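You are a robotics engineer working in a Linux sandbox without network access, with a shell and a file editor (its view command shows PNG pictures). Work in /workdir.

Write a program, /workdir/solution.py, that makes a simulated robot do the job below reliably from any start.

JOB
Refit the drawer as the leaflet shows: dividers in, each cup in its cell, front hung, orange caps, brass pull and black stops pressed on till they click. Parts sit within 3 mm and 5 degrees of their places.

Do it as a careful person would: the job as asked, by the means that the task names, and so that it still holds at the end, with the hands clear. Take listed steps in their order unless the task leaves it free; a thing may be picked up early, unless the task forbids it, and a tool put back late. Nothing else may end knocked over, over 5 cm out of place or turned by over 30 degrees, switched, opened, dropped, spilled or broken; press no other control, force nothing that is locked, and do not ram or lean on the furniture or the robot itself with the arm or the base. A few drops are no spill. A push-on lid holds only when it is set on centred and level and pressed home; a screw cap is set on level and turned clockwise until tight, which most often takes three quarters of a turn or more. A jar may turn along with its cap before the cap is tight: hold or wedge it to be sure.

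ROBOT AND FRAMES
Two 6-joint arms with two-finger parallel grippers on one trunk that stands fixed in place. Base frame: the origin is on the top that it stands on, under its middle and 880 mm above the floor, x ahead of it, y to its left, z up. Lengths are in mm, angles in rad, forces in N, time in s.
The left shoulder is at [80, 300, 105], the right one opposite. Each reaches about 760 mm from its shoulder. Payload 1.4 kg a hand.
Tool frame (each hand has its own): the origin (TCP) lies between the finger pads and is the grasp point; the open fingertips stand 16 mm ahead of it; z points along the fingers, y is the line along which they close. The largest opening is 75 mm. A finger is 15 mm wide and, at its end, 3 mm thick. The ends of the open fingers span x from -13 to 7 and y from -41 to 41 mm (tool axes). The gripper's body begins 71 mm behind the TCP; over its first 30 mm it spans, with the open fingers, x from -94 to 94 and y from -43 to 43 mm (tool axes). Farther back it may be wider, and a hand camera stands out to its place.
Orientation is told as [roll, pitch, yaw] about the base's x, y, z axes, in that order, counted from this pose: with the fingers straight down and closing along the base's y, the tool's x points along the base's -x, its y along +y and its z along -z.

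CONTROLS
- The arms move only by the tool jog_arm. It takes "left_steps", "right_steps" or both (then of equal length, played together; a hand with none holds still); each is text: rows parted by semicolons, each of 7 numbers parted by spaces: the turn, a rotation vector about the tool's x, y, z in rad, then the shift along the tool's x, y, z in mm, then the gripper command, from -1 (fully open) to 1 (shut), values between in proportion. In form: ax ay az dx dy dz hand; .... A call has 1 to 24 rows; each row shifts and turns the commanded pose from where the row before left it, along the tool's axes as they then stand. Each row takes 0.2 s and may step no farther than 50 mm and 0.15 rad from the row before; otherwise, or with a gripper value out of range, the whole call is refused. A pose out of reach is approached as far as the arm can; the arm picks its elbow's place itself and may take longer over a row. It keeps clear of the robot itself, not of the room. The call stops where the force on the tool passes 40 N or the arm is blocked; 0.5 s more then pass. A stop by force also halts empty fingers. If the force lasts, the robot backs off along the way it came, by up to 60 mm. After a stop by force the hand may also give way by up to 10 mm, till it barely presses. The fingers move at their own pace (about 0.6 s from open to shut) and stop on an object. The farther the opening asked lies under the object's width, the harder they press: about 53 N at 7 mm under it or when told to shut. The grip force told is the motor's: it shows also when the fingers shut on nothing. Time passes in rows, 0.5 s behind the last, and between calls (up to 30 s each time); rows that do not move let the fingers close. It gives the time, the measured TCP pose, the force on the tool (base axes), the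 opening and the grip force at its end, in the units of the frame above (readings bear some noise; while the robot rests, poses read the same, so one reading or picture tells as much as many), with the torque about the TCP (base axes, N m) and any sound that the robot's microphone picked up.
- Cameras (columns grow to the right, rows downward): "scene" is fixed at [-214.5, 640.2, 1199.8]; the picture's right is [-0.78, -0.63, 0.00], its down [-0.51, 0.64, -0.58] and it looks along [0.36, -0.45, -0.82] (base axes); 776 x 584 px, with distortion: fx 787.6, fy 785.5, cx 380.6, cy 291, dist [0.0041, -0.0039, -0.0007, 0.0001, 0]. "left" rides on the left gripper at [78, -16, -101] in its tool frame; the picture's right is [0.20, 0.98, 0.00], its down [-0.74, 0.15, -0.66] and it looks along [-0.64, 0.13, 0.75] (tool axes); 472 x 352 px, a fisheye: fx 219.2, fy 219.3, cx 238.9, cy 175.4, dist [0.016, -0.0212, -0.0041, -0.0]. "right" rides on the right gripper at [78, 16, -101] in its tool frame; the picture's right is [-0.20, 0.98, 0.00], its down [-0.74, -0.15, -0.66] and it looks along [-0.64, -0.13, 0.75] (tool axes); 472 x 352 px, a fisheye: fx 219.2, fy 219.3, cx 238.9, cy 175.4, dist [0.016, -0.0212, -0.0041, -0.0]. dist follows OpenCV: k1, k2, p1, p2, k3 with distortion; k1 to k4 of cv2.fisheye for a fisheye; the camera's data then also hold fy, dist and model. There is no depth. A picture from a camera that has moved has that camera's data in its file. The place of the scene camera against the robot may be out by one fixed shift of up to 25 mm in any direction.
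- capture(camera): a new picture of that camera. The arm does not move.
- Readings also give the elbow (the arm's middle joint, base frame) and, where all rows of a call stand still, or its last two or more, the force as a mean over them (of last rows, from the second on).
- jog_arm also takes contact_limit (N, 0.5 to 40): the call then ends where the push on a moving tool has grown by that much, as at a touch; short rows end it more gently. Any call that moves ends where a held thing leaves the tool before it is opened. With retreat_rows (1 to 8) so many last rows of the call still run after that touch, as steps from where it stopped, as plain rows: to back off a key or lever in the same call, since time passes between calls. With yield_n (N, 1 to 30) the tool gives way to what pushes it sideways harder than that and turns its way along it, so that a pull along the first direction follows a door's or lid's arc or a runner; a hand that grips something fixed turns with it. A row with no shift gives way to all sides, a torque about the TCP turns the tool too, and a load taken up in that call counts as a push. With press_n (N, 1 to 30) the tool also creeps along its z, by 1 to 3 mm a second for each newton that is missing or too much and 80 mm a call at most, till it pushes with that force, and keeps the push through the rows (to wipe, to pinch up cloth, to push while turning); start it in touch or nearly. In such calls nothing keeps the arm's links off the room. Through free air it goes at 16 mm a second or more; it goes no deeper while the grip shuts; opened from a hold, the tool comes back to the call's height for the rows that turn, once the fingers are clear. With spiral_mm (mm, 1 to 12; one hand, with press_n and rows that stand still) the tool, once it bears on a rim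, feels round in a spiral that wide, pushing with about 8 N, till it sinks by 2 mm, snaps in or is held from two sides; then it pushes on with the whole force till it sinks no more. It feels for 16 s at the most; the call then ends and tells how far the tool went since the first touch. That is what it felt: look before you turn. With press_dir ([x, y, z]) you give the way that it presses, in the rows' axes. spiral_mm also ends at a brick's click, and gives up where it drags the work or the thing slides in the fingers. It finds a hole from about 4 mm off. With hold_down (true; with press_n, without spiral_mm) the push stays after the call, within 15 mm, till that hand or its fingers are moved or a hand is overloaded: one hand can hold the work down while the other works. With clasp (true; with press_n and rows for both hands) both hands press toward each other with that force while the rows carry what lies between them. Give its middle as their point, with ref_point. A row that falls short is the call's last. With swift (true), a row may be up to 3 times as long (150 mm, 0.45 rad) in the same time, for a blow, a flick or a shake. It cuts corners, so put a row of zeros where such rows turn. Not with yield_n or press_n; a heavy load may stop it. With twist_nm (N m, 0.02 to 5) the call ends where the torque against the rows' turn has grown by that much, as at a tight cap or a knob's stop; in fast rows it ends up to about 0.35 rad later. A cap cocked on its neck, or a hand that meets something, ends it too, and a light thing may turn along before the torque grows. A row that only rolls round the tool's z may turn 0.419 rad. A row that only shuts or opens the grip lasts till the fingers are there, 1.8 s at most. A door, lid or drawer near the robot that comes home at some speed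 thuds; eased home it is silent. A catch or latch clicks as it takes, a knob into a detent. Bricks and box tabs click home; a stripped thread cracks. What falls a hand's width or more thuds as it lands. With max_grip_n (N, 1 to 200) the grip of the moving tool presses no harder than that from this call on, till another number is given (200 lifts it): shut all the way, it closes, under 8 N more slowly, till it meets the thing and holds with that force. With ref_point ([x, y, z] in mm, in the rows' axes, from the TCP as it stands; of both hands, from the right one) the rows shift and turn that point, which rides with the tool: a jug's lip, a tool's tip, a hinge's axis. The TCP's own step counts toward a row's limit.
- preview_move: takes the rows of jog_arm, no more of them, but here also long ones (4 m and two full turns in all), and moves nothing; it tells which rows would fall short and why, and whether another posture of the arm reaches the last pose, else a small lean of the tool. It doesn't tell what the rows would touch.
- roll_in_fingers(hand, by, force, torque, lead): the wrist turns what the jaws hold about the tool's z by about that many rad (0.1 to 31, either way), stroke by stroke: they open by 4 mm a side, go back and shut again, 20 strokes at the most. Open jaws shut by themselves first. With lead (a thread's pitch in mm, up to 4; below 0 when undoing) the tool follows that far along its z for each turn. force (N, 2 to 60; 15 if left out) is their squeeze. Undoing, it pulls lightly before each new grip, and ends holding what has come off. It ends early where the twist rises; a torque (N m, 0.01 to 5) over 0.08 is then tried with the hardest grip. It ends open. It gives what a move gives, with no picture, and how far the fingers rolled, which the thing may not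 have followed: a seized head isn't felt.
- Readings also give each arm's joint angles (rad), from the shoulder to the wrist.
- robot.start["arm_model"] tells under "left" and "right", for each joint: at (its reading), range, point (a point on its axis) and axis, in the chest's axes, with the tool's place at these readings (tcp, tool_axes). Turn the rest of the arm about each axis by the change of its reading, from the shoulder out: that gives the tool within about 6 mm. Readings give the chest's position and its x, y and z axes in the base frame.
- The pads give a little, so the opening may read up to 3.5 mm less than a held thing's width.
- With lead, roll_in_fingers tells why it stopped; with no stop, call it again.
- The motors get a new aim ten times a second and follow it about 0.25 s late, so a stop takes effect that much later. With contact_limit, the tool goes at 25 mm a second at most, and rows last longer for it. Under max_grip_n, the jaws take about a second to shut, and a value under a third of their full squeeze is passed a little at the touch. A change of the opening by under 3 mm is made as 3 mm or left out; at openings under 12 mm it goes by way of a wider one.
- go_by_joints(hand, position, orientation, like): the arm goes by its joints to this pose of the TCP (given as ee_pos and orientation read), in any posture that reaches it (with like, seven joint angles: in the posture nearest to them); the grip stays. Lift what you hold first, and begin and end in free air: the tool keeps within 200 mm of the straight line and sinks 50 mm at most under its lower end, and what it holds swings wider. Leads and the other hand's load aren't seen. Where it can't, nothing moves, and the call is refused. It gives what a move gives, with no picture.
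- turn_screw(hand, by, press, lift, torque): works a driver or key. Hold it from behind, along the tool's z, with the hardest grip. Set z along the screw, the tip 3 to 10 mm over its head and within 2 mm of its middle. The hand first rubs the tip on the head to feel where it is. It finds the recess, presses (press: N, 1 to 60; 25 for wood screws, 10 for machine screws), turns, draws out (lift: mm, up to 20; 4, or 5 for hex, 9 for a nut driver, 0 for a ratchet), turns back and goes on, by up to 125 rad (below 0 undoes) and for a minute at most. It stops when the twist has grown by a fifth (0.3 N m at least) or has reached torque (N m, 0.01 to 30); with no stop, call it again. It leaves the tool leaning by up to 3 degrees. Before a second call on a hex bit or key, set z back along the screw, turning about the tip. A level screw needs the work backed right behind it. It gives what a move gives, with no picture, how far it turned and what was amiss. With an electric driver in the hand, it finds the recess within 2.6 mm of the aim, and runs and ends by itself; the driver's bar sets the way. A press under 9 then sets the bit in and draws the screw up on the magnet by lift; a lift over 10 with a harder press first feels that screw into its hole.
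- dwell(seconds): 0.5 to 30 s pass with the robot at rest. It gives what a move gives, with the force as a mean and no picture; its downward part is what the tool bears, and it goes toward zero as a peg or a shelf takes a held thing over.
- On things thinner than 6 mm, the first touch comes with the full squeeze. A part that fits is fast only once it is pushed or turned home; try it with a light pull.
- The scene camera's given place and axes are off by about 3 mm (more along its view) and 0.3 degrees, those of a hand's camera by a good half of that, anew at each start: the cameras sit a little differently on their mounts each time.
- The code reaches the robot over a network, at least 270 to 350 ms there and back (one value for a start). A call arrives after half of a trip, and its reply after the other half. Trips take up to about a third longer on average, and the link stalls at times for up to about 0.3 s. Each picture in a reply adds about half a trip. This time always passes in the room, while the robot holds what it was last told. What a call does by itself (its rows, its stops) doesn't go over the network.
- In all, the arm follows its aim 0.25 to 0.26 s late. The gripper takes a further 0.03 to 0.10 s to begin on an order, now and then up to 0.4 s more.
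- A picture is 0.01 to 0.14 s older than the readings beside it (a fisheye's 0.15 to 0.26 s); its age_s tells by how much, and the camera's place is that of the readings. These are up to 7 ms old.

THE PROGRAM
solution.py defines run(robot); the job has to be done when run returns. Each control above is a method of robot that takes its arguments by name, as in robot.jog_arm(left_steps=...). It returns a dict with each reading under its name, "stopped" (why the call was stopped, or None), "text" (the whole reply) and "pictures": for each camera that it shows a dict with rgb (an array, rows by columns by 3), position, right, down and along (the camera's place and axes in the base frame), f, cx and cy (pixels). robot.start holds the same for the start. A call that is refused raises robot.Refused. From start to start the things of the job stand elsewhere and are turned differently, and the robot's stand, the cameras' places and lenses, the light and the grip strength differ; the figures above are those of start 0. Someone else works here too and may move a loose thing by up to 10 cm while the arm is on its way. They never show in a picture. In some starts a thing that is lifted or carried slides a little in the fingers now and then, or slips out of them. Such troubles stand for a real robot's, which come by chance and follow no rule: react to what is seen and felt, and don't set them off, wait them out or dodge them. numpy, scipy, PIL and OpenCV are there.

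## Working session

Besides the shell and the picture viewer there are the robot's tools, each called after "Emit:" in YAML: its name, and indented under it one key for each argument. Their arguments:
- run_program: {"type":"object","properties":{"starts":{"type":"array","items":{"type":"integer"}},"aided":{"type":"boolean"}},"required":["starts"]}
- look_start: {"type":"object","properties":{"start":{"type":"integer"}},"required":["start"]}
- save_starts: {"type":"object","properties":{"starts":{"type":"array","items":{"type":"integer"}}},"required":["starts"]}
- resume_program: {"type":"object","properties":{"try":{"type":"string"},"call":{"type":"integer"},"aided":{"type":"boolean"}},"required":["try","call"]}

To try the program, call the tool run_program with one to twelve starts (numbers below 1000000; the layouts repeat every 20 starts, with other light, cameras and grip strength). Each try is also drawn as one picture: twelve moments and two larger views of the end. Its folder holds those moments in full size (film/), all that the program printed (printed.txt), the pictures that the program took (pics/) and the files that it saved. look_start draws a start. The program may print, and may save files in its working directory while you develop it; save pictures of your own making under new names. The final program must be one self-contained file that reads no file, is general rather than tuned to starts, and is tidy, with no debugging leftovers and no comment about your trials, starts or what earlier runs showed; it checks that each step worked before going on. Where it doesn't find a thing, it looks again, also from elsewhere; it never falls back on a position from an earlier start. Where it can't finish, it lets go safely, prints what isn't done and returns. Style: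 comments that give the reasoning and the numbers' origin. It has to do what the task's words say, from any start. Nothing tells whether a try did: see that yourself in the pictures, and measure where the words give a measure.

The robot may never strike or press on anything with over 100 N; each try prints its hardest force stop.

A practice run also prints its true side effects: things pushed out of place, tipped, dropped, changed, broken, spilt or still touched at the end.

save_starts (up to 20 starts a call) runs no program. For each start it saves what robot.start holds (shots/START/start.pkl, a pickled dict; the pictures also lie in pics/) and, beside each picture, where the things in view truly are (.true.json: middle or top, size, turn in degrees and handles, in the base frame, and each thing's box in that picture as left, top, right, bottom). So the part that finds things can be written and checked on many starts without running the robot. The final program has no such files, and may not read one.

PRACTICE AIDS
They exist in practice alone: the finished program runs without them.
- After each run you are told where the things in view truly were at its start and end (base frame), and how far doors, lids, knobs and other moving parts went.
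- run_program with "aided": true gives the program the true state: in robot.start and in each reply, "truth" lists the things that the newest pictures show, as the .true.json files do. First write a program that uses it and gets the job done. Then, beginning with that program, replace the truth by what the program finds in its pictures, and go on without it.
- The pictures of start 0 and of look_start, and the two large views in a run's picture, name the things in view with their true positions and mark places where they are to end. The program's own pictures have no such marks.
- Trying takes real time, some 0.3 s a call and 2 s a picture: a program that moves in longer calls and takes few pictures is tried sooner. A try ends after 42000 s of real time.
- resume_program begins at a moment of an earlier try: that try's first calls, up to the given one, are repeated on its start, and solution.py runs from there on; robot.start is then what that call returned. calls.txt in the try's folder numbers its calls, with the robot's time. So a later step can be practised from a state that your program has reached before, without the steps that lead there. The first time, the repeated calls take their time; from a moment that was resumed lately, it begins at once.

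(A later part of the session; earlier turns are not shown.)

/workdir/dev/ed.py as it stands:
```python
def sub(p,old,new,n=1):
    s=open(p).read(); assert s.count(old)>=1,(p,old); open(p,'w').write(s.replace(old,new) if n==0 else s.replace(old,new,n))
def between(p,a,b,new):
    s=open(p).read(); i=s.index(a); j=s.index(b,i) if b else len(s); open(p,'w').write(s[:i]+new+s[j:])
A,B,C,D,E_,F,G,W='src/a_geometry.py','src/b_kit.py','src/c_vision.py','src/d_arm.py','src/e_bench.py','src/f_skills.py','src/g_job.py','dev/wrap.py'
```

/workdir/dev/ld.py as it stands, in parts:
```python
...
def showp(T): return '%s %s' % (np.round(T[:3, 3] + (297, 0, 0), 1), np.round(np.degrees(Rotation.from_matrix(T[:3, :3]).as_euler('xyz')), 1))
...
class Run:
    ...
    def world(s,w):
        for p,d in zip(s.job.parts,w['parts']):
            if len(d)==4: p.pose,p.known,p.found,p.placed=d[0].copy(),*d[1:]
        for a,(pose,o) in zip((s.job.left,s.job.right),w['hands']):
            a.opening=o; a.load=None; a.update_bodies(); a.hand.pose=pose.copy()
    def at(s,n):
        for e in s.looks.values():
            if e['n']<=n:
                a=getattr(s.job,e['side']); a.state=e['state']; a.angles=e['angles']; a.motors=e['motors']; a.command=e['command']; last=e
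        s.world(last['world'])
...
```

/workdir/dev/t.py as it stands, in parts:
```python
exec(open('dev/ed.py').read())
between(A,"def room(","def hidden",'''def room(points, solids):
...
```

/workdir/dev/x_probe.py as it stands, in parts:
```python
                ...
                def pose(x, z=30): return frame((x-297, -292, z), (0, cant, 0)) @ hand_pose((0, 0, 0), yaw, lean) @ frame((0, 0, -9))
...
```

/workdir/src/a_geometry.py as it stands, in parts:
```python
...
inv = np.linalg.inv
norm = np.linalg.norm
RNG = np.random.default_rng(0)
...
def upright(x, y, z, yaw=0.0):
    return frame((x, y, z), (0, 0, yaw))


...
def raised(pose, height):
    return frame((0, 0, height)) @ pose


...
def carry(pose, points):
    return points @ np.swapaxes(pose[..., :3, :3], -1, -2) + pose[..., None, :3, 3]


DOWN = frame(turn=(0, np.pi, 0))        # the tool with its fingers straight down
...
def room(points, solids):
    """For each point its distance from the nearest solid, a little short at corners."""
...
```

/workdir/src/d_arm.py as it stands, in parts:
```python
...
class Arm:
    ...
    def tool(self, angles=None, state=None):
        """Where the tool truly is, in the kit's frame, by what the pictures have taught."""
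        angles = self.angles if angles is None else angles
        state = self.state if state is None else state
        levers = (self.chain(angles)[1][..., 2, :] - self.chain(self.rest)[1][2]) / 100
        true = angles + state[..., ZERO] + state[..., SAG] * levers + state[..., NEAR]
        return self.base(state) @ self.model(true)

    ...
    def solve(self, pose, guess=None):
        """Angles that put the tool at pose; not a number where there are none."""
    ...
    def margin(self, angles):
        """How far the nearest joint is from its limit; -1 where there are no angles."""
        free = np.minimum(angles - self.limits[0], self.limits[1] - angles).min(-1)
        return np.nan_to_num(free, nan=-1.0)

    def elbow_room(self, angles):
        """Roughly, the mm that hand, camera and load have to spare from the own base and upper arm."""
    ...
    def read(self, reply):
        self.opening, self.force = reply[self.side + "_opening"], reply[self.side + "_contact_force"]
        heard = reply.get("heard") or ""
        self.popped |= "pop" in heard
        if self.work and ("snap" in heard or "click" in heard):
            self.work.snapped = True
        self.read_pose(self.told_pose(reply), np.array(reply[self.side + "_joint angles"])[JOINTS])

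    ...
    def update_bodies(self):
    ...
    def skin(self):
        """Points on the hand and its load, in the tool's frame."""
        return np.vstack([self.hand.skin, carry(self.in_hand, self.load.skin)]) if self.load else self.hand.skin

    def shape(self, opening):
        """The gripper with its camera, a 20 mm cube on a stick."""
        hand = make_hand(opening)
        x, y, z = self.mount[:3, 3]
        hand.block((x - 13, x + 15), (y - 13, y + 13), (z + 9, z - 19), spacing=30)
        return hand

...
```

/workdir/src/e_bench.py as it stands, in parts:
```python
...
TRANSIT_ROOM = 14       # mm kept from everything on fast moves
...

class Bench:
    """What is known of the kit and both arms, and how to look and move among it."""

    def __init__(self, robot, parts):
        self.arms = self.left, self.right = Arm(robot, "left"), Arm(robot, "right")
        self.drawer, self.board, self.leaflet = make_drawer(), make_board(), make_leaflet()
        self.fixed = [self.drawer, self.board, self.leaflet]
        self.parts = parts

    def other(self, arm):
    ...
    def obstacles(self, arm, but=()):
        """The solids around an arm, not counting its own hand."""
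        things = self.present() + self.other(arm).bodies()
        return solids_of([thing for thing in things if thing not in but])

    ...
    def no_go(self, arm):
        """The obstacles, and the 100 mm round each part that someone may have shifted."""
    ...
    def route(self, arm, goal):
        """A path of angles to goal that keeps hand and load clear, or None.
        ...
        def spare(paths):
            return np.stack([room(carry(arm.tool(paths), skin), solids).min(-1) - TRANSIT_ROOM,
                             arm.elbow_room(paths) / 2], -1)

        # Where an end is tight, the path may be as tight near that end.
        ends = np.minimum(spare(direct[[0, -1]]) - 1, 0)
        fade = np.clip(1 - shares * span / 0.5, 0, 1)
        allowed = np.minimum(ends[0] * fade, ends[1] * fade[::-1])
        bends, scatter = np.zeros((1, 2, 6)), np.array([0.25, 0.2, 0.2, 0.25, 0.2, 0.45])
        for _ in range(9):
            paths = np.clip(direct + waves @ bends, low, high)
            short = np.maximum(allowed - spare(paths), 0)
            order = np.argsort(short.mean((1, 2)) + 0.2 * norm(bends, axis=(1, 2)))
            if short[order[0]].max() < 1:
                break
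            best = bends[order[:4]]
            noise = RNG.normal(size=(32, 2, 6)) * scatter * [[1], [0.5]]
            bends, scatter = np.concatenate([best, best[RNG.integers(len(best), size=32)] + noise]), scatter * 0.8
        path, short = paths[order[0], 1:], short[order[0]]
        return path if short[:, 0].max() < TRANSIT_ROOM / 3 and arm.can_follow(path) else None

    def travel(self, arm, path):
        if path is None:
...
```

```bash
cd /workdir; cat > dev/t45.py <<'E'
exec(open('/workdir/dev/ld.py').read())
R=Run(sys.argv[1]); n=int(sys.argv[2]); R.at(n); job=R.job
st=pickle.loads(R.states[max(R.states)])
for p,d in zip(job.parts,st['parts']):
    if d[4] is not None: p.holders.pose=d[4]; job.fixed.append(p.holders)
for a,d in zip(job.arms,st['arms']): a.home=d['home']; a.angles=a.home; a.update_bodies()
p=job.parts[int(sys.argv[3])]; p.pose=upright(float(sys.argv[4])-297,float(sys.argv[5]),16,np.radians(float(sys.argv[6]))); p.found=True
arm=job.right
for g in p.grips:
    t=p.pose@g.taking; q=arm.solve(t); q2=arm.solve(raised(t,p.lift)); skin=arm.shape(g.wide).skin
    solids=job.obstacles(arm,but=[p,p.holders,job.left.hand,job.left.forearm]); r0=room(carry(t,skin),solids).min(); solids[solids[...,2]<-0.99,3]=-1e4
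    rooms=room(carry(t,skin),solids)
    if min(arm.margin(q),arm.margin(q2))>-.1: print(showp(t@DOWN),'margin %.2f %.2f'%(arm.margin(q),arm.margin(q2)),q,'room %.1f %.1f %.1f'%(rooms[skin[:,2]>-30].min(),rooms[skin[:,2]<=-30].min(),r0))
E
OMP_NUM_THREADS=1 python3 dev/t45.py 035_start132 894 11 425 -239 -13 | awk 'NR%3==1'; cat dev/dry.py | head -60; sed -n 1,200p src/a_geometry.py
```

```text
[ 425.9 -235.2   32.1] [ 0.  25.8 77. ] margin 0.23 0.10 [ 0.43  0.72  1.36  1.3   1.93 -0.81] room -21.1 -24.9 -21.2
[ 425.6 -236.4   32.6] [ 0.  17.2 77. ] margin 0.34 0.20 [ 0.38  0.62  1.46  1.2   1.82 -0.88] room -16.5 -13.6 -16.5
[ 425.3 -237.7   32.9] [ 0.   8.6 77. ] margin 0.43 0.29 [ 0.33  0.53  1.55  1.1   1.7  -0.95] room -9.1 -2.8 -9.1
[ 425. -239.   33.] [ 0. -0. 77.] margin 0.52 0.38 [ 0.28  0.45  1.63  1.02  1.58 -1.01] room -2.4 -4.2 -4.2
[ 424.7 -240.3   32.9] [ 0.  -8.6 77. ] margin 0.59 0.45 [ 0.21  0.38  1.7   0.95  1.44 -1.07] room 0.3 -1.0 -1.0
[ 424.4 -241.6   32.6] [  0.  -17.2  77. ] margin 0.65 0.51 [ 0.14  0.33  1.77  0.88  1.3  -1.13] room -0.2 -5.0 -5.0
# dry planning run without physics: choose moves and routes
exec(open('/workdir/dev/ld.py').read())
r=Run(sys.argv[1]); job=r.job; r.at(10**6); left=list(job.parts)
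for nm,P in truth(r.dir):
    p=next((p for p in left if p.name==nm),None)
    if p: left.remove(p); p.pose=P; p.found=p.known=True; p.placed=False; p.holders.pose=P; job.fixed.append(p.holders)
for a in job.arms: a.home=a.solve(hand_pose((0, 300 * a.sign, 160), 0, 0.1)); a.angles=a.command=a.home; a.update_bodies()
def put(a,q): a.angles=a.command=q; a.update_bodies()
def install(part,goal):
    kind=part.name
    while not part.placed:
        t=time.time(); arm,g,pose,final=job.choose_move(part,goal,True); grip,width=g.pose,g.width; t1=time.time()-t
        line='%s %s pick %s place %s %s'%(arm.side[0],kind,showp(part.pose@grip@DOWN),showp(pose@grip@DOWN),'' if final else 'RELAY')
        arm.opening=width; put(arm,arm.solve(raised(part.pose,part.lift)@grip)); arm.load=part; arm.in_hand=inv(grip); arm.update_bodies()
        q=arm.solve((pose@part.entry[0] if final else raised(pose,part.lift))@grip); ok=[job.route(arm,q) is not None for _ in range(3)]; put(arm,q)
        print(line,ok,'%.0fs %.0fs'%(t1,time.time()-t),flush=True)
        arm.load=None; put(arm,arm.home); part.pose=pose; part.placed=final
def quick(part,goal):
    part.pose=goal; part.placed=True
job.plan=dict(blue=(68.5, 0), red=(0, 60), yellow=(0, -60), white=(-68.5, 0))
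for i,s in enumerate(job.steps()):
    if i>int(sys.argv[2]): install(*s[1:])
    elif i: quick(*s[1:])
"""Refit the organiser drawer: dividers, cups, front, caps, pull and stops, in the leaflet's order.

The arms' readings are out by some millimetres and degrees, but the fits leave less than one.
So the hand cameras lay an edge model of the kit on each picture. That tells where the camera
is against the drawer, which corrects a model of the arm, and how each part stands or lies in
the hand. A part is looked at again before it is taken, aligned above its place, lowered with
a light push and checked afterward; a push fit counts only once it was heard to snap.
Lengths are in mm, angles in rad and forces in N.
"""
import itertools

import cv2
import numpy as np
from scipy.fft import fft2, ifft2
from scipy.ndimage import gaussian_filter1d, maximum_filter, uniform_filter1d
from scipy.spatial.transform import Rotation

inv = np.linalg.inv
norm = np.linalg.norm
RNG = np.random.default_rng(0)
SIDES = (-1, 1)
FAST, SLOW = 160, 16    # mm/s: through free air, and close to the work


class Setback(Exception):
    """A step did not work; the caller may look again and try anew."""


TROUBLES = (Setback, ValueError)    # numpy raises the second where a fit has no solution


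# ---------------------------------------------------------------- poses
# Poses are 4 x 4 matrices, and most helpers also take stacks of them.

def frame(shift=(0, 0, 0), turn=(0, 0, 0)):
    """The pose with this shift and this rotation vector."""
    shift, turn = np.broadcast_arrays(np.asarray(shift, float), np.asarray(turn, float))
    pose = np.zeros(shift.shape[:-1] + (4, 4))
    rotation = Rotation.from_rotvec(turn.reshape(-1, 3).copy())
    pose[..., :3, :3] = rotation.as_matrix().reshape(shift.shape + (3,))
    pose[..., :3, 3] = shift
    pose[..., 3, 3] = 1
    return pose


def upright(x, y, z, yaw=0.0):
    return frame((x, y, z), (0, 0, yaw))


def yaw_of(pose):
    return np.arctan2(pose[1, 0], pose[0, 0])


def raised(pose, height):
    return frame((0, 0, height)) @ pose


def turn_of(matrix):
    return Rotation.from_matrix(matrix.reshape(-1, 3, 3)).as_rotvec().reshape(matrix.shape[:-1])


def gap(a, b):
    """Shift and turn, in the outer frame's axes, that take pose a to pose b."""
    turn = turn_of(b[..., :3, :3] @ np.swapaxes(a[..., :3, :3], -1, -2))
    return np.concatenate([b[..., :3, 3] - a[..., :3, 3], turn], -1)


def motion(step, centre):
    """The rigid motion that turns by step[3:] about centre and shifts by step[:3]."""
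    return frame(centre + step[:3], step[3:]) @ frame(-centre)


def straight(a, b):
    """Poses on the straight way from a to b, at most 8 mm apart; a itself is left out."""
    step = gap(a, b)
    shares = np.linspace(0, 1, int(norm(step[:3]) / 8) + 2)[1:, None]
    return frame(a[:3, 3] + shares * step[:3], shares * step[3:]) @ frame(-a[:3, 3]) @ a


def unit(vectors):
    return vectors / norm(vectors, axis=-1, keepdims=True)


def carry(pose, points):
    return points @ np.swapaxes(pose[..., :3, :3], -1, -2) + pose[..., None, :3, 3]


DOWN = frame(turn=(0, np.pi, 0))        # the tool with its fingers straight down


def hand_pose(point, yaw, tilt):
    """Fingers down, leaning about their closing line so that they point away from the camera."""
    return (frame(point, np.multiply.outer(yaw, (0, 0, 1)))
            @ frame(turn=np.multiply.outer(tilt, (0, -1, 0))) @ DOWN)


# ---------------------------------------------------------------- things

class Thing:
    """A rigid body: edges to match in pictures, and blocks that hide and obstruct."""

    def __init__(self, name):
        self.name = name
        self.pose = np.eye(4)
        self.lines = np.zeros((0, 2, 3))    # short straight pieces of its edges
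        self.posts = []                     # round uprights (ends, radius): their outline depends on the eye
        self.blocks = np.zeros((0, 6, 4))   # convex solids, six planes each
        self.corners = np.zeros((0, 8, 3))
        self.skin = np.zeros((0, 3))        # points along the blocks' edges

    def line(self, *points):
        """Edges through the points, in pieces short enough to look straight in a fisheye."""
            ends = np.linspace(a, b, max(1, round(norm(np.subtract(a, b)) / 12)) + 1)
            self.lines = np.concatenate([self.lines, np.stack([ends[:-1], ends[1:]], 1)])

    def ring(self, x, y, z, radius):
        angles = np.linspace(0, 2 * np.pi, 19 if radius > 5 else 7)
        reach = radius / np.cos(angles[1] / 2)      # so that each piece touches the circle
        self.line(*[(x + reach * np.cos(a), y + reach * np.sin(a), z) for a in angles])

    def block(self, xs, ys, zs, end_xs=None, end_ys=None, spacing=12):
        """A box; with end_xs or end_ys it tapers to these ranges at its second z."""
        ranges = (xs, ys), (end_xs or xs, end_ys or ys)
        corners = np.array([(ranges[k][0][i], ranges[k][1][j], zs[k])
                            for i, j, k in np.ndindex(2, 2, 2)], float).reshape(2, 2, 2, 3)
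        middle = corners.mean((0, 1, 2))
        planes, skin = [], [self.skin]
        for axis in range(3):
            faces = np.moveaxis(corners, axis, 0).reshape(2, 4, 3)
            for face in faces:
                normal = np.cross(face[3] - face[0], face[2] - face[1])
                normal *= np.sign(normal @ (face[0] - middle)) / norm(normal)
                planes.append([*normal, -normal @ face[0]])
            skin += [np.linspace(a, b, int(norm(a - b) / spacing) + 2) for a, b in zip(*faces)]
        self.blocks = np.concatenate([self.blocks, [planes]])
        self.corners = np.concatenate([self.corners, corners.reshape(1, 8, 3)])
        skin = np.concatenate(skin)
        self.skin = skin[np.unique(np.round(skin / 2), axis=0, return_index=True)[1]]

    def box(self, xs, ys, zs):
        """A block with all its edges."""
        self.block(xs, ys, zs)
        for z in zs:
            self.line(*[(xs[i], ys[j], z) for i, j in ((0, 0), (0, 1), (1, 1), (1, 0), (0, 0))])
        for x, y in itertools.product(xs, ys):
            self.line((x, y, zs[0]), (x, y, zs[1]))

    def post(self, x, y, zs, radius):
        self.posts.append((np.array([(x, y, z) for z in zs]), radius))
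        half = 0.7 * radius                         # a square inside the circle
        self.block((x - half, x + half), (y - half, y + half), zs)

    def edges(self, eye):
        """Its edge pieces in the kit's frame, with the posts' outlines as seen from eye."""
        eye = carry(inv(self.pose), eye[None])[0]
        pieces = [self.lines]
        for ends, radius in self.posts:
            x, y, _ = eye - ends.mean(0)
            spread = np.arccos(radius / max(np.hypot(x, y), radius))
            pieces += [[ends + (radius * np.cos(a), radius * np.sin(a), 0)]
                       for a in np.arctan2(y, x) + np.array([-spread, spread])]
        return carry(self.pose, np.concatenate(pieces))

    def solids(self):
        return self.blocks @ inv(self.pose)


def solids_of(things):
    return np.concatenate([thing.solids() for thing in things])


def room(points, solids):
    """For each point its distance from the nearest solid, a little short at corners."""
    planes = np.swapaxes(solids, 0, 1).astype(np.float32)
    flat, nearest = points.reshape(-1, 3).astype(np.float32), []
    for some in np.array_split(flat, len(flat) // 1000 + 1):     # in batches, to spare memory
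        outside = some @ planes[0, :, :3].T + planes[0, :, 3]
        for plane in planes[1:]:
            np.maximum(outside, some @ plane[:, :3].T + plane[:, 3], out=outside)
        nearest.append(outside.min(1))
    return np.concatenate(nearest).reshape(points.shape[:-1])


def hidden(points, eye, solids):
    """Which points lie behind a solid. These shrink a little, so as not to hide their own edges."""
    enter = np.zeros((len(points), len(solids)), np.float32)
    leave = np.ones_like(enter)
    for plane in np.swapaxes(solids, 0, 1):
        here = (points @ plane[:, :3].T + plane[:, 3] + 0.15).astype(np.float32)
        fall = here - (plane[:, :3] @ eye + plane[:, 3] + 0.15).astype(np.float32)
        cut = here / np.where(np.abs(fall) < 1e-6, 1e-6, fall)
        enter = np.where(fall > -1e-6, np.maximum(enter, cut), enter)
        leave = np.where(fall > -1e-6, leave, np.minimum(leave, cut))
    return (enter < leave).any(1)
```

```bash
cd /workdir; cat > dev/t46.py <<'E'
# loaded routes from above: python3 dev/t46.py RUN repeats
exec(open('/workdir/dev/ld.py').read())
def transits(R):
    job=R.job; st=pickle.loads(R.states[max(R.states)])
    for p,d in zip(job.parts,st['parts']):
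        if d[4] is not None: p.holders.pose=d[4]; job.fixed.append(p.holders)
    for a,d in zip(job.arms,st['arms']): a.home=d['home']
    pos={}; 
    for i,e in enumerate(R.log):
        if e['k']!='follow': continue
        if e['load'] and np.ndim(e['speed'])==0 and e['speed']>=80:
            m=[x for x in R.log[:i] if x['k']=='measure'][-1]; R.at(m['n']); R.world(m['world']); part=job.parts[m['part']]; arm=getattr(job,e['side'])
            for a in job.arms: a.angles=a.command=pos.get(a.side,a.home); a.update_bodies()
            g=[x for x in R.log[:i] if x['k']=='follow' and x['side']==e['side']][-2]
            arm.angles=g['q1']; arm.opening=part.grips[0].width; arm.update_bodies(); arm.load=part; arm.in_hand=inv(arm.tool())@part.pose
            arm.angles=arm.command=e['q0']; arm.update_bodies()
            if norm(part.pose[:2,3]-m['after'][:2,3])<8: yield part,arm,e['aim']
            arm.load=None
        pos[e['side']]=e['q1']
def px(P): return np.stack([(460-P[...,1])*1.0,(230-P[...,0])*1.0],-1)
def canvas(job):
    im=np.full((500,920,3),255,np.uint8)
    for th in [job.board,job.drawer]:
        for c in th.corners:
            if c[:,2].max()>1: cv2.polylines(im,[cv2.convexHull(px(carry(th.pose,c)).astype(np.int32))],1,(150,150,150))
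    return im
if __name__=='__main__':
    ims={}; tot={}
    for rn in sys.argv[2:]:
        R=Run(rn)
        for part,arm,aim in transits(R):
            k={'long':0,'shor':0,'fron':2,'bras':2,'oran':3,'blac':3}.get(part.name[:4],1); im=ims.setdefault(k,canvas(R.job))
            for _ in range(int(sys.argv[1])):
                t=time.time(); path=R.job.route(arm,aim); t=time.time()-t
                if path is None: print('none',part.name); continue
                P=(arm.tool(np.vstack([arm.angles,path]))@arm.in_hand)[:,:3,3]
                cv2.polylines(im,[px(P).astype(np.int32)],0,tuple(int(v) for v in (np.array([part.colour[1],0,part.colour[0]])*90+90).clip(0,255)),1,cv2.LINE_AA)
                tot.setdefault(part.name,[]).append((norm(np.diff(P,axis=0),axis=1).sum(),P[:,2].max(),t))
    for k,v in tot.items(): print(k,len(v),np.mean(v,0))
    cv2.imwrite('v/a.png',cv2.resize(np.vstack([np.hstack([ims[0],ims[1]]),np.hstack([ims[2],ims[3]])]),None,fx=.8,fy=.8,interpolation=cv2.INTER_AREA))
E
OMP_NUM_THREADS=1 python3 dev/t46.py 2 035_start121 035_start124 035_start125 035_start128
```

```text
long divider 16 [579.95 223.91   1.16]
short divider 32 [391.85 173.88   0.26]
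blue cup 8 [244.53 119.21   0.02]
red cup 8 [393.82 123.75   0.02]
yellow cup 8 [217.43 112.02   0.02]
white cup 8 [514.04 190.85   0.6 ]
front 16 [464.9  201.28   1.32]
orange cap 24 [402.23 186.34   0.57]
brass pull 8 [361.71 155.5    0.55]
black stop 24 [491.53 198.44   0.73]
```

View /workdir/v/a.png

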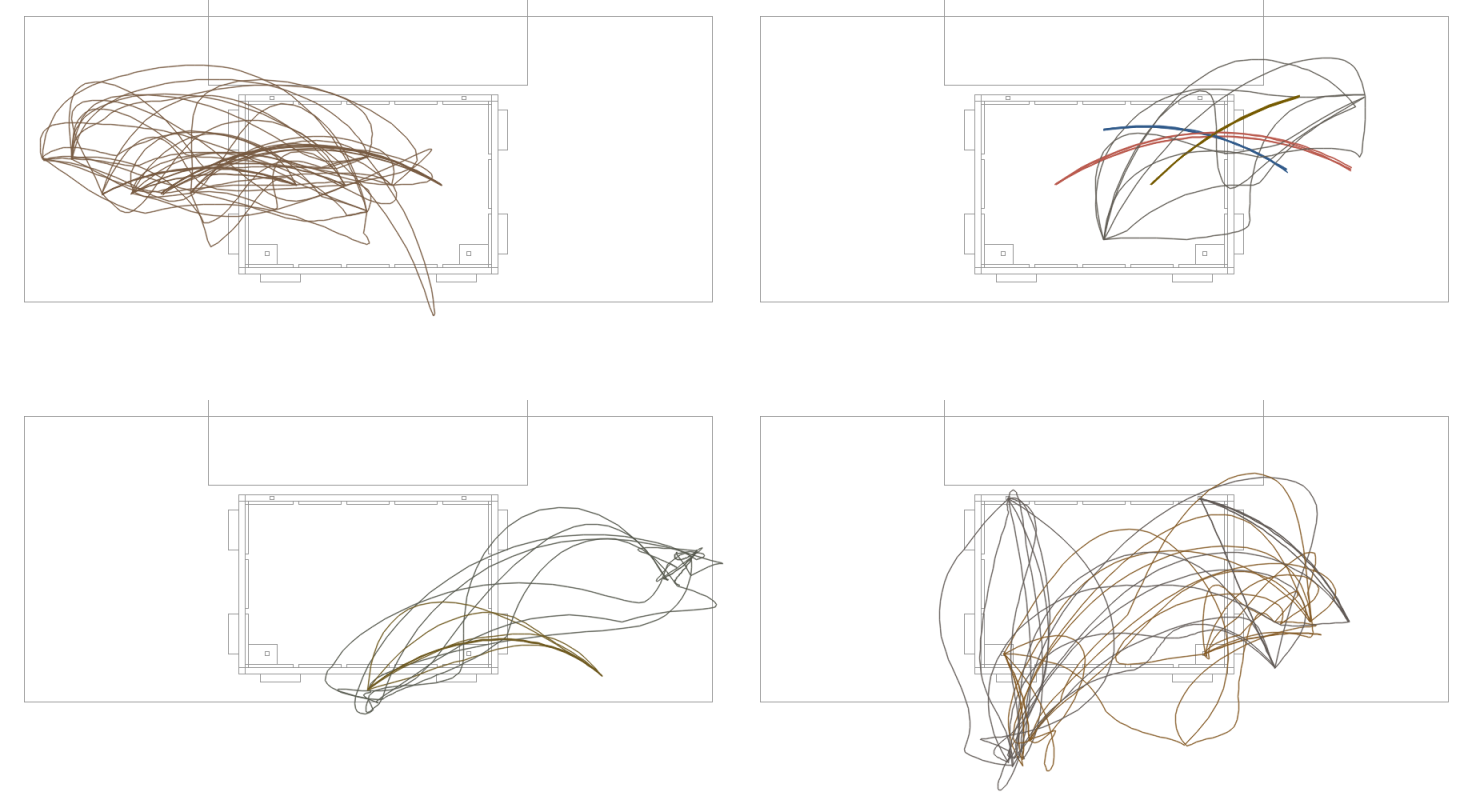

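```bash
cd /workdir; cat > /tmp/p.py <<'E'
exec(open('dev/ed.py').read())
sub(E_,'''        bends, scatter = np.zeros((1, 2, 6)), np.array([0.25, 0.2, 0.2, 0.25, 0.2, 0.45])
        for _ in range(9):
            paths = np.clip(direct + waves @ bends, low, high)
            short = np.maximum(allowed - spare(paths), 0)
            order = np.argsort(short.mean((1, 2)) + 0.2 * norm(bends, axis=(1, 2)))
            if short[order[0]].max() < 1:
                break
            best = bends[order[:4]]
            noise = RNG.normal(size=(32, 2, 6)) * scatter * [[1], [0.5]]
            bends, scatter = np.concatenate([best, best[RNG.integers(len(best), size=32)] + noise]), scatter * 0.8
''','''        bends, scatter = np.zeros((1, 2, 6)), np.array([0.25, 0.2, 0.2, 0.25, 0.2, 0.45])
        for shrink in np.geomspace(1, 0.15, 30 if arm.load else 9):
            paths = np.clip(direct + waves @ bends, low, high)
            short = np.maximum(allowed - spare(paths), 0)
            costs = short.mean((1, 2)) + 0.2 * norm(bends, axis=(1, 2))
            if arm.load:
                costs += short.max((1, 2)) / 4 + exposure(paths, arm.tool(paths) @ arm.in_hand) / 200
            order = np.argsort(costs)
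            if short[order[0]].max() < 1 and not arm.load:
                break
            best = bends[order[:4]]
            noise = RNG.normal(size=(32, 2, 6)) * shrink * scatter * [[1], [0.5]]
            bends = np.concatenate([best, best[RNG.integers(len(best), size=32)] + noise])
''')
sub(E_,'''class Bench:
''','''def exposure(paths, poses):
    """The length of paths on which a part is carried, each step weighted by the harm if it fell:
    from high up, off the board, or into or close to the drawer, where a hand has little room."""
    places = poses[..., :3, 3]
    steps = np.maximum(norm(np.diff(places, axis=-2), axis=-1), np.abs(np.diff(paths, axis=-2)).max(-1) * 250)
    x, y, z = np.moveaxis(places[..., 1:, :], -1, 0)
    inside = np.max([np.minimum(x + 122, 175 - np.abs(y)), np.minimum(x - 124, 200 - np.abs(y)),
                     np.abs(y) - 430, x - 210], 0)
    return (steps * (np.clip(1 + inside / 30, 0, 1) + z / 300)).sum(-1)


class Bench:
''')
E
python3 /tmp/p.py; sed -i "s/tot.setdefault(part.name,\[\]).append((norm(np.diff(P,axis=0),axis=1).sum(),P\[:,2\].max(),t))/tot.setdefault(part.name,[]).append((norm(np.diff(P,axis=0),axis=1).sum(),P[:,2].max(),t,exposure(np.vstack([arm.angles,path]),arm.tool(np.vstack([arm.angles,path]))@arm.in_hand)))/" dev/t46.py; OMP_NUM_THREADS=1 python3 dev/t46.py 2 035_start121 035_start124 035_start125 035_start128
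```

```text
Still running in the background as job /tmp/bash_jobs.1000/626c4959006d (pid 6284).
```

View /workdir/v/a.png

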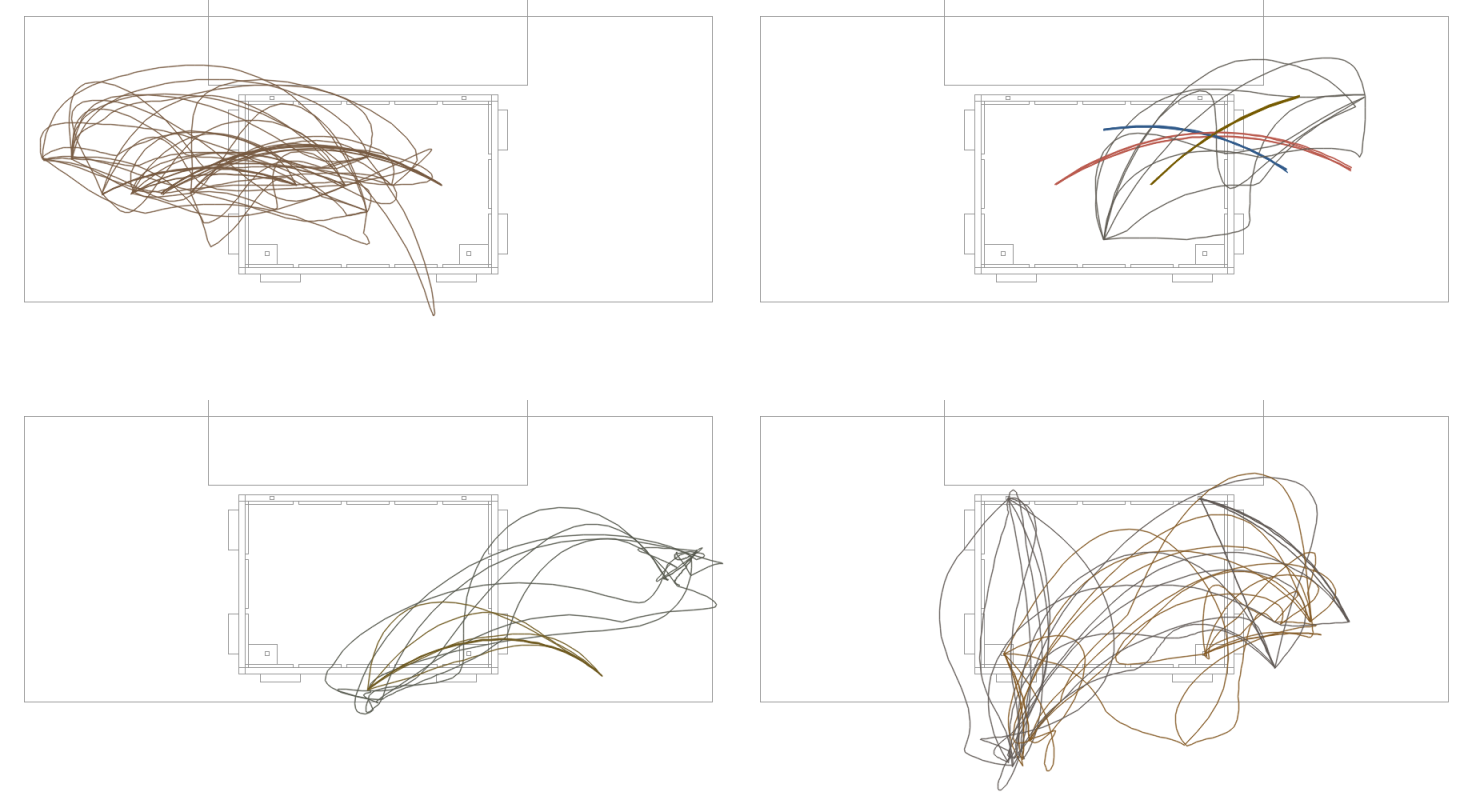

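```bash
cat /tmp/bash_jobs.1000/626c4959006d/stdout /tmp/bash_jobs.1000/626c4959006d/stderr; nproc; uptime; ps aux --sort=-%cpu | head -4 | cut -c1-150
```

```text
2
 16:05:44 up 13:28,  0 users,  load average: 1.04, 1.02, 0.84
USER       PID %CPU %MEM    VSZ   RSS TTY      STAT START   TIME COMMAND
root      2069  0.6  0.0      0     0 ?        I    06:15   4:07 [kdamond.0]
```

```bash
kill -- -$(cat /tmp/bash_jobs.1000/626c4959006d/pid); cd /workdir; cat > dev/t47.py <<'E'
__name__='x'
exec(open('/workdir/dev/t46.py').read())
R=Run('035_start121')
for part,arm,aim in transits(R):
    s=R.job.no_go(arm); sk=arm.skin(); P=np.linspace(arm.angles,aim,40)[None].repeat(36,0)
    t=time.time(); T=arm.tool(P); t1=time.time(); X=carry(T,sk); t2=time.time(); room(X,s); t3=time.time(); arm.elbow_room(P); t4=time.time()
    print(part.name,len(s),len(sk),len(arm.hand.skin),'%.3f %.3f %.3f %.3f'%(t1-t,t2-t1,t3-t2,t4-t3))
E
OMP_NUM_THREADS=1 python3 dev/t47.py
```

```text
long divider 106 575 347 0.006 0.014 0.522 0.007
long divider 106 575 347 0.005 0.013 0.479 0.007
short divider 108 513 347 0.005 0.010 0.438 0.006
short divider 108 513 347 0.005 0.009 0.442 0.006
short divider 108 513 347 0.005 0.009 0.536 0.006
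short divider 108 513 347 0.005 0.009 0.429 0.006
blue cup 109 453 347 0.005 0.008 0.398 0.005
red cup 108 453 347 0.005 0.008 0.388 0.005
yellow cup 107 453 347 0.004 0.007 0.381 0.005
white cup 106 453 347 0.004 0.007 0.383 0.005
front 101 589 347 0.005 0.020 0.465 0.008
front 101 589 347 0.005 0.013 0.471 0.008
orange cap 106 359 347 0.005 0.008 0.322 0.003
orange cap 105 359 347 0.005 0.007 0.360 0.004
orange cap 105 359 347 0.005 0.006 0.302 0.003
brass pull 102 471 343 0.005 0.020 0.359 0.006
black stop 104 363 347 0.004 0.006 0.290 0.004
black stop 103 363 347 0.005 0.006 0.295 0.004
black stop 103 363 347 0.005 0.006 0.294 0.004
```

```bash
cd /workdir; cat > /tmp/p.py <<'E'
exec(open('dev/ed.py').read())
between(E_,'''        def spare(paths):''','''        path, short = paths[order[0], 1:], short[order[0]]''','''        def spare(tools, paths, points):
            return np.stack([room(carry(tools, points), solids).min(-1) - TRANSIT_ROOM,
                             arm.elbow_room(paths) / 2], -1)

        # Where an end is tight, the path may be as tight near that end.
        ends = np.minimum(spare(arm.tool(direct[[0, -1]]), direct[[0, -1]], skin) - 1, 0)
        fade = np.clip(1 - shares * span / 0.5, 0, 1)
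        allowed = np.minimum(ends[0] * fade, ends[1] * fade[::-1])
        bends, scatter = np.zeros((1, 2, 6)), np.array([0.25, 0.2, 0.2, 0.25, 0.2, 0.45])
        # With a load, a safe way is first sought in quick rounds, each with an eighth of the points.
        quick = 24 if arm.load else 0
        for number, shrink in enumerate(np.geomspace(1, 0.15, quick + 9)):
            paths = np.clip(direct + waves @ bends, low, high)
            tools = arm.tool(paths)
            short = np.maximum(allowed - spare(tools, paths, skin[number % 8::8] if number < quick else skin), 0)
            costs = short.mean((1, 2)) + 0.2 * norm(bends, axis=(1, 2))
            if arm.load:
                costs += short.max((1, 2)) / 4 + exposure(paths, tools @ arm.in_hand) / 200
            order = np.argsort(costs)
            if number >= quick and short[order[0]].max() < 1:
                break
            best = bends[order[:4]]
            noise = RNG.normal(size=(32, 2, 6)) * shrink * scatter * [[1], [0.5]]
            bends = np.concatenate([best, best[RNG.integers(len(best), size=32)] + noise])
''')
E
python3 /tmp/p.py; sed -n '/def route/,/def travel/p' src/e_bench.py | tail -32;  OMP_NUM_THREADS=1 timeout 550 python3 dev/t46.py 2 035_start121 035_start124 035_start125
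```

```text
        direct = start + shares * (goal - start)
        low = np.minimum(arm.limits[0] + LIMIT_MARGIN, np.minimum(start, goal))
        high = np.maximum(arm.limits[1] - LIMIT_MARGIN, np.maximum(start, goal))

        def spare(tools, paths, points):
            return np.stack([room(carry(tools, points), solids).min(-1) - TRANSIT_ROOM,
                             arm.elbow_room(paths) / 2], -1)

        # Where an end is tight, the path may be as tight near that end.
        ends = np.minimum(spare(arm.tool(direct[[0, -1]]), direct[[0, -1]], skin) - 1, 0)
        fade = np.clip(1 - shares * span / 0.5, 0, 1)
        allowed = np.minimum(ends[0] * fade, ends[1] * fade[::-1])
        bends, scatter = np.zeros((1, 2, 6)), np.array([0.25, 0.2, 0.2, 0.25, 0.2, 0.45])
        # With a load, a safe way is first sought in quick rounds, each with an eighth of the points.
        quick = 24 if arm.load else 0
        for number, shrink in enumerate(np.geomspace(1, 0.15, quick + 9)):
            paths = np.clip(direct + waves @ bends, low, high)
            tools = arm.tool(paths)
            short = np.maximum(allowed - spare(tools, paths, skin[number % 8::8] if number < quick else skin), 0)
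            costs = short.mean((1, 2)) + 0.2 * norm(bends, axis=(1, 2))
            if arm.load:
                costs += short.max((1, 2)) / 4 + exposure(paths, tools @ arm.in_hand) / 200
            order = np.argsort(costs)
            if number >= quick and short[order[0]].max() < 1:
                break
            best = bends[order[:4]]
            noise = RNG.normal(size=(32, 2, 6)) * shrink * scatter * [[1], [0.5]]
            bends = np.concatenate([best, best[RNG.integers(len(best), size=32)] + noise])
        path, short = paths[order[0], 1:], short[order[0]]
        return path if short[:, 0].max() < TRANSIT_ROOM / 3 and arm.can_follow(path) else None

    def travel(self, arm, path):
long divider 12 [422.74 127.45   2.86 363.4 ]
short divider 24 [306.55 126.91   1.61 323.75]
blue cup 6 [244.84 119.24   1.28 294.98]
red cup 6 [378.7  114.65   1.77 399.04]
yellow cup 6 [230.15 112.74   1.17 241.89]
white cup 6 [423.87 120.08   1.65 348.98]
front 12 [303.17  97.03   2.1  176.68]
orange cap 18 [308.59 134.28   1.25 165.77]
brass pull 6 [384.02 148.     1.42 209.82]
black stop 18 [423.86 136.15   1.47 227.16]
```

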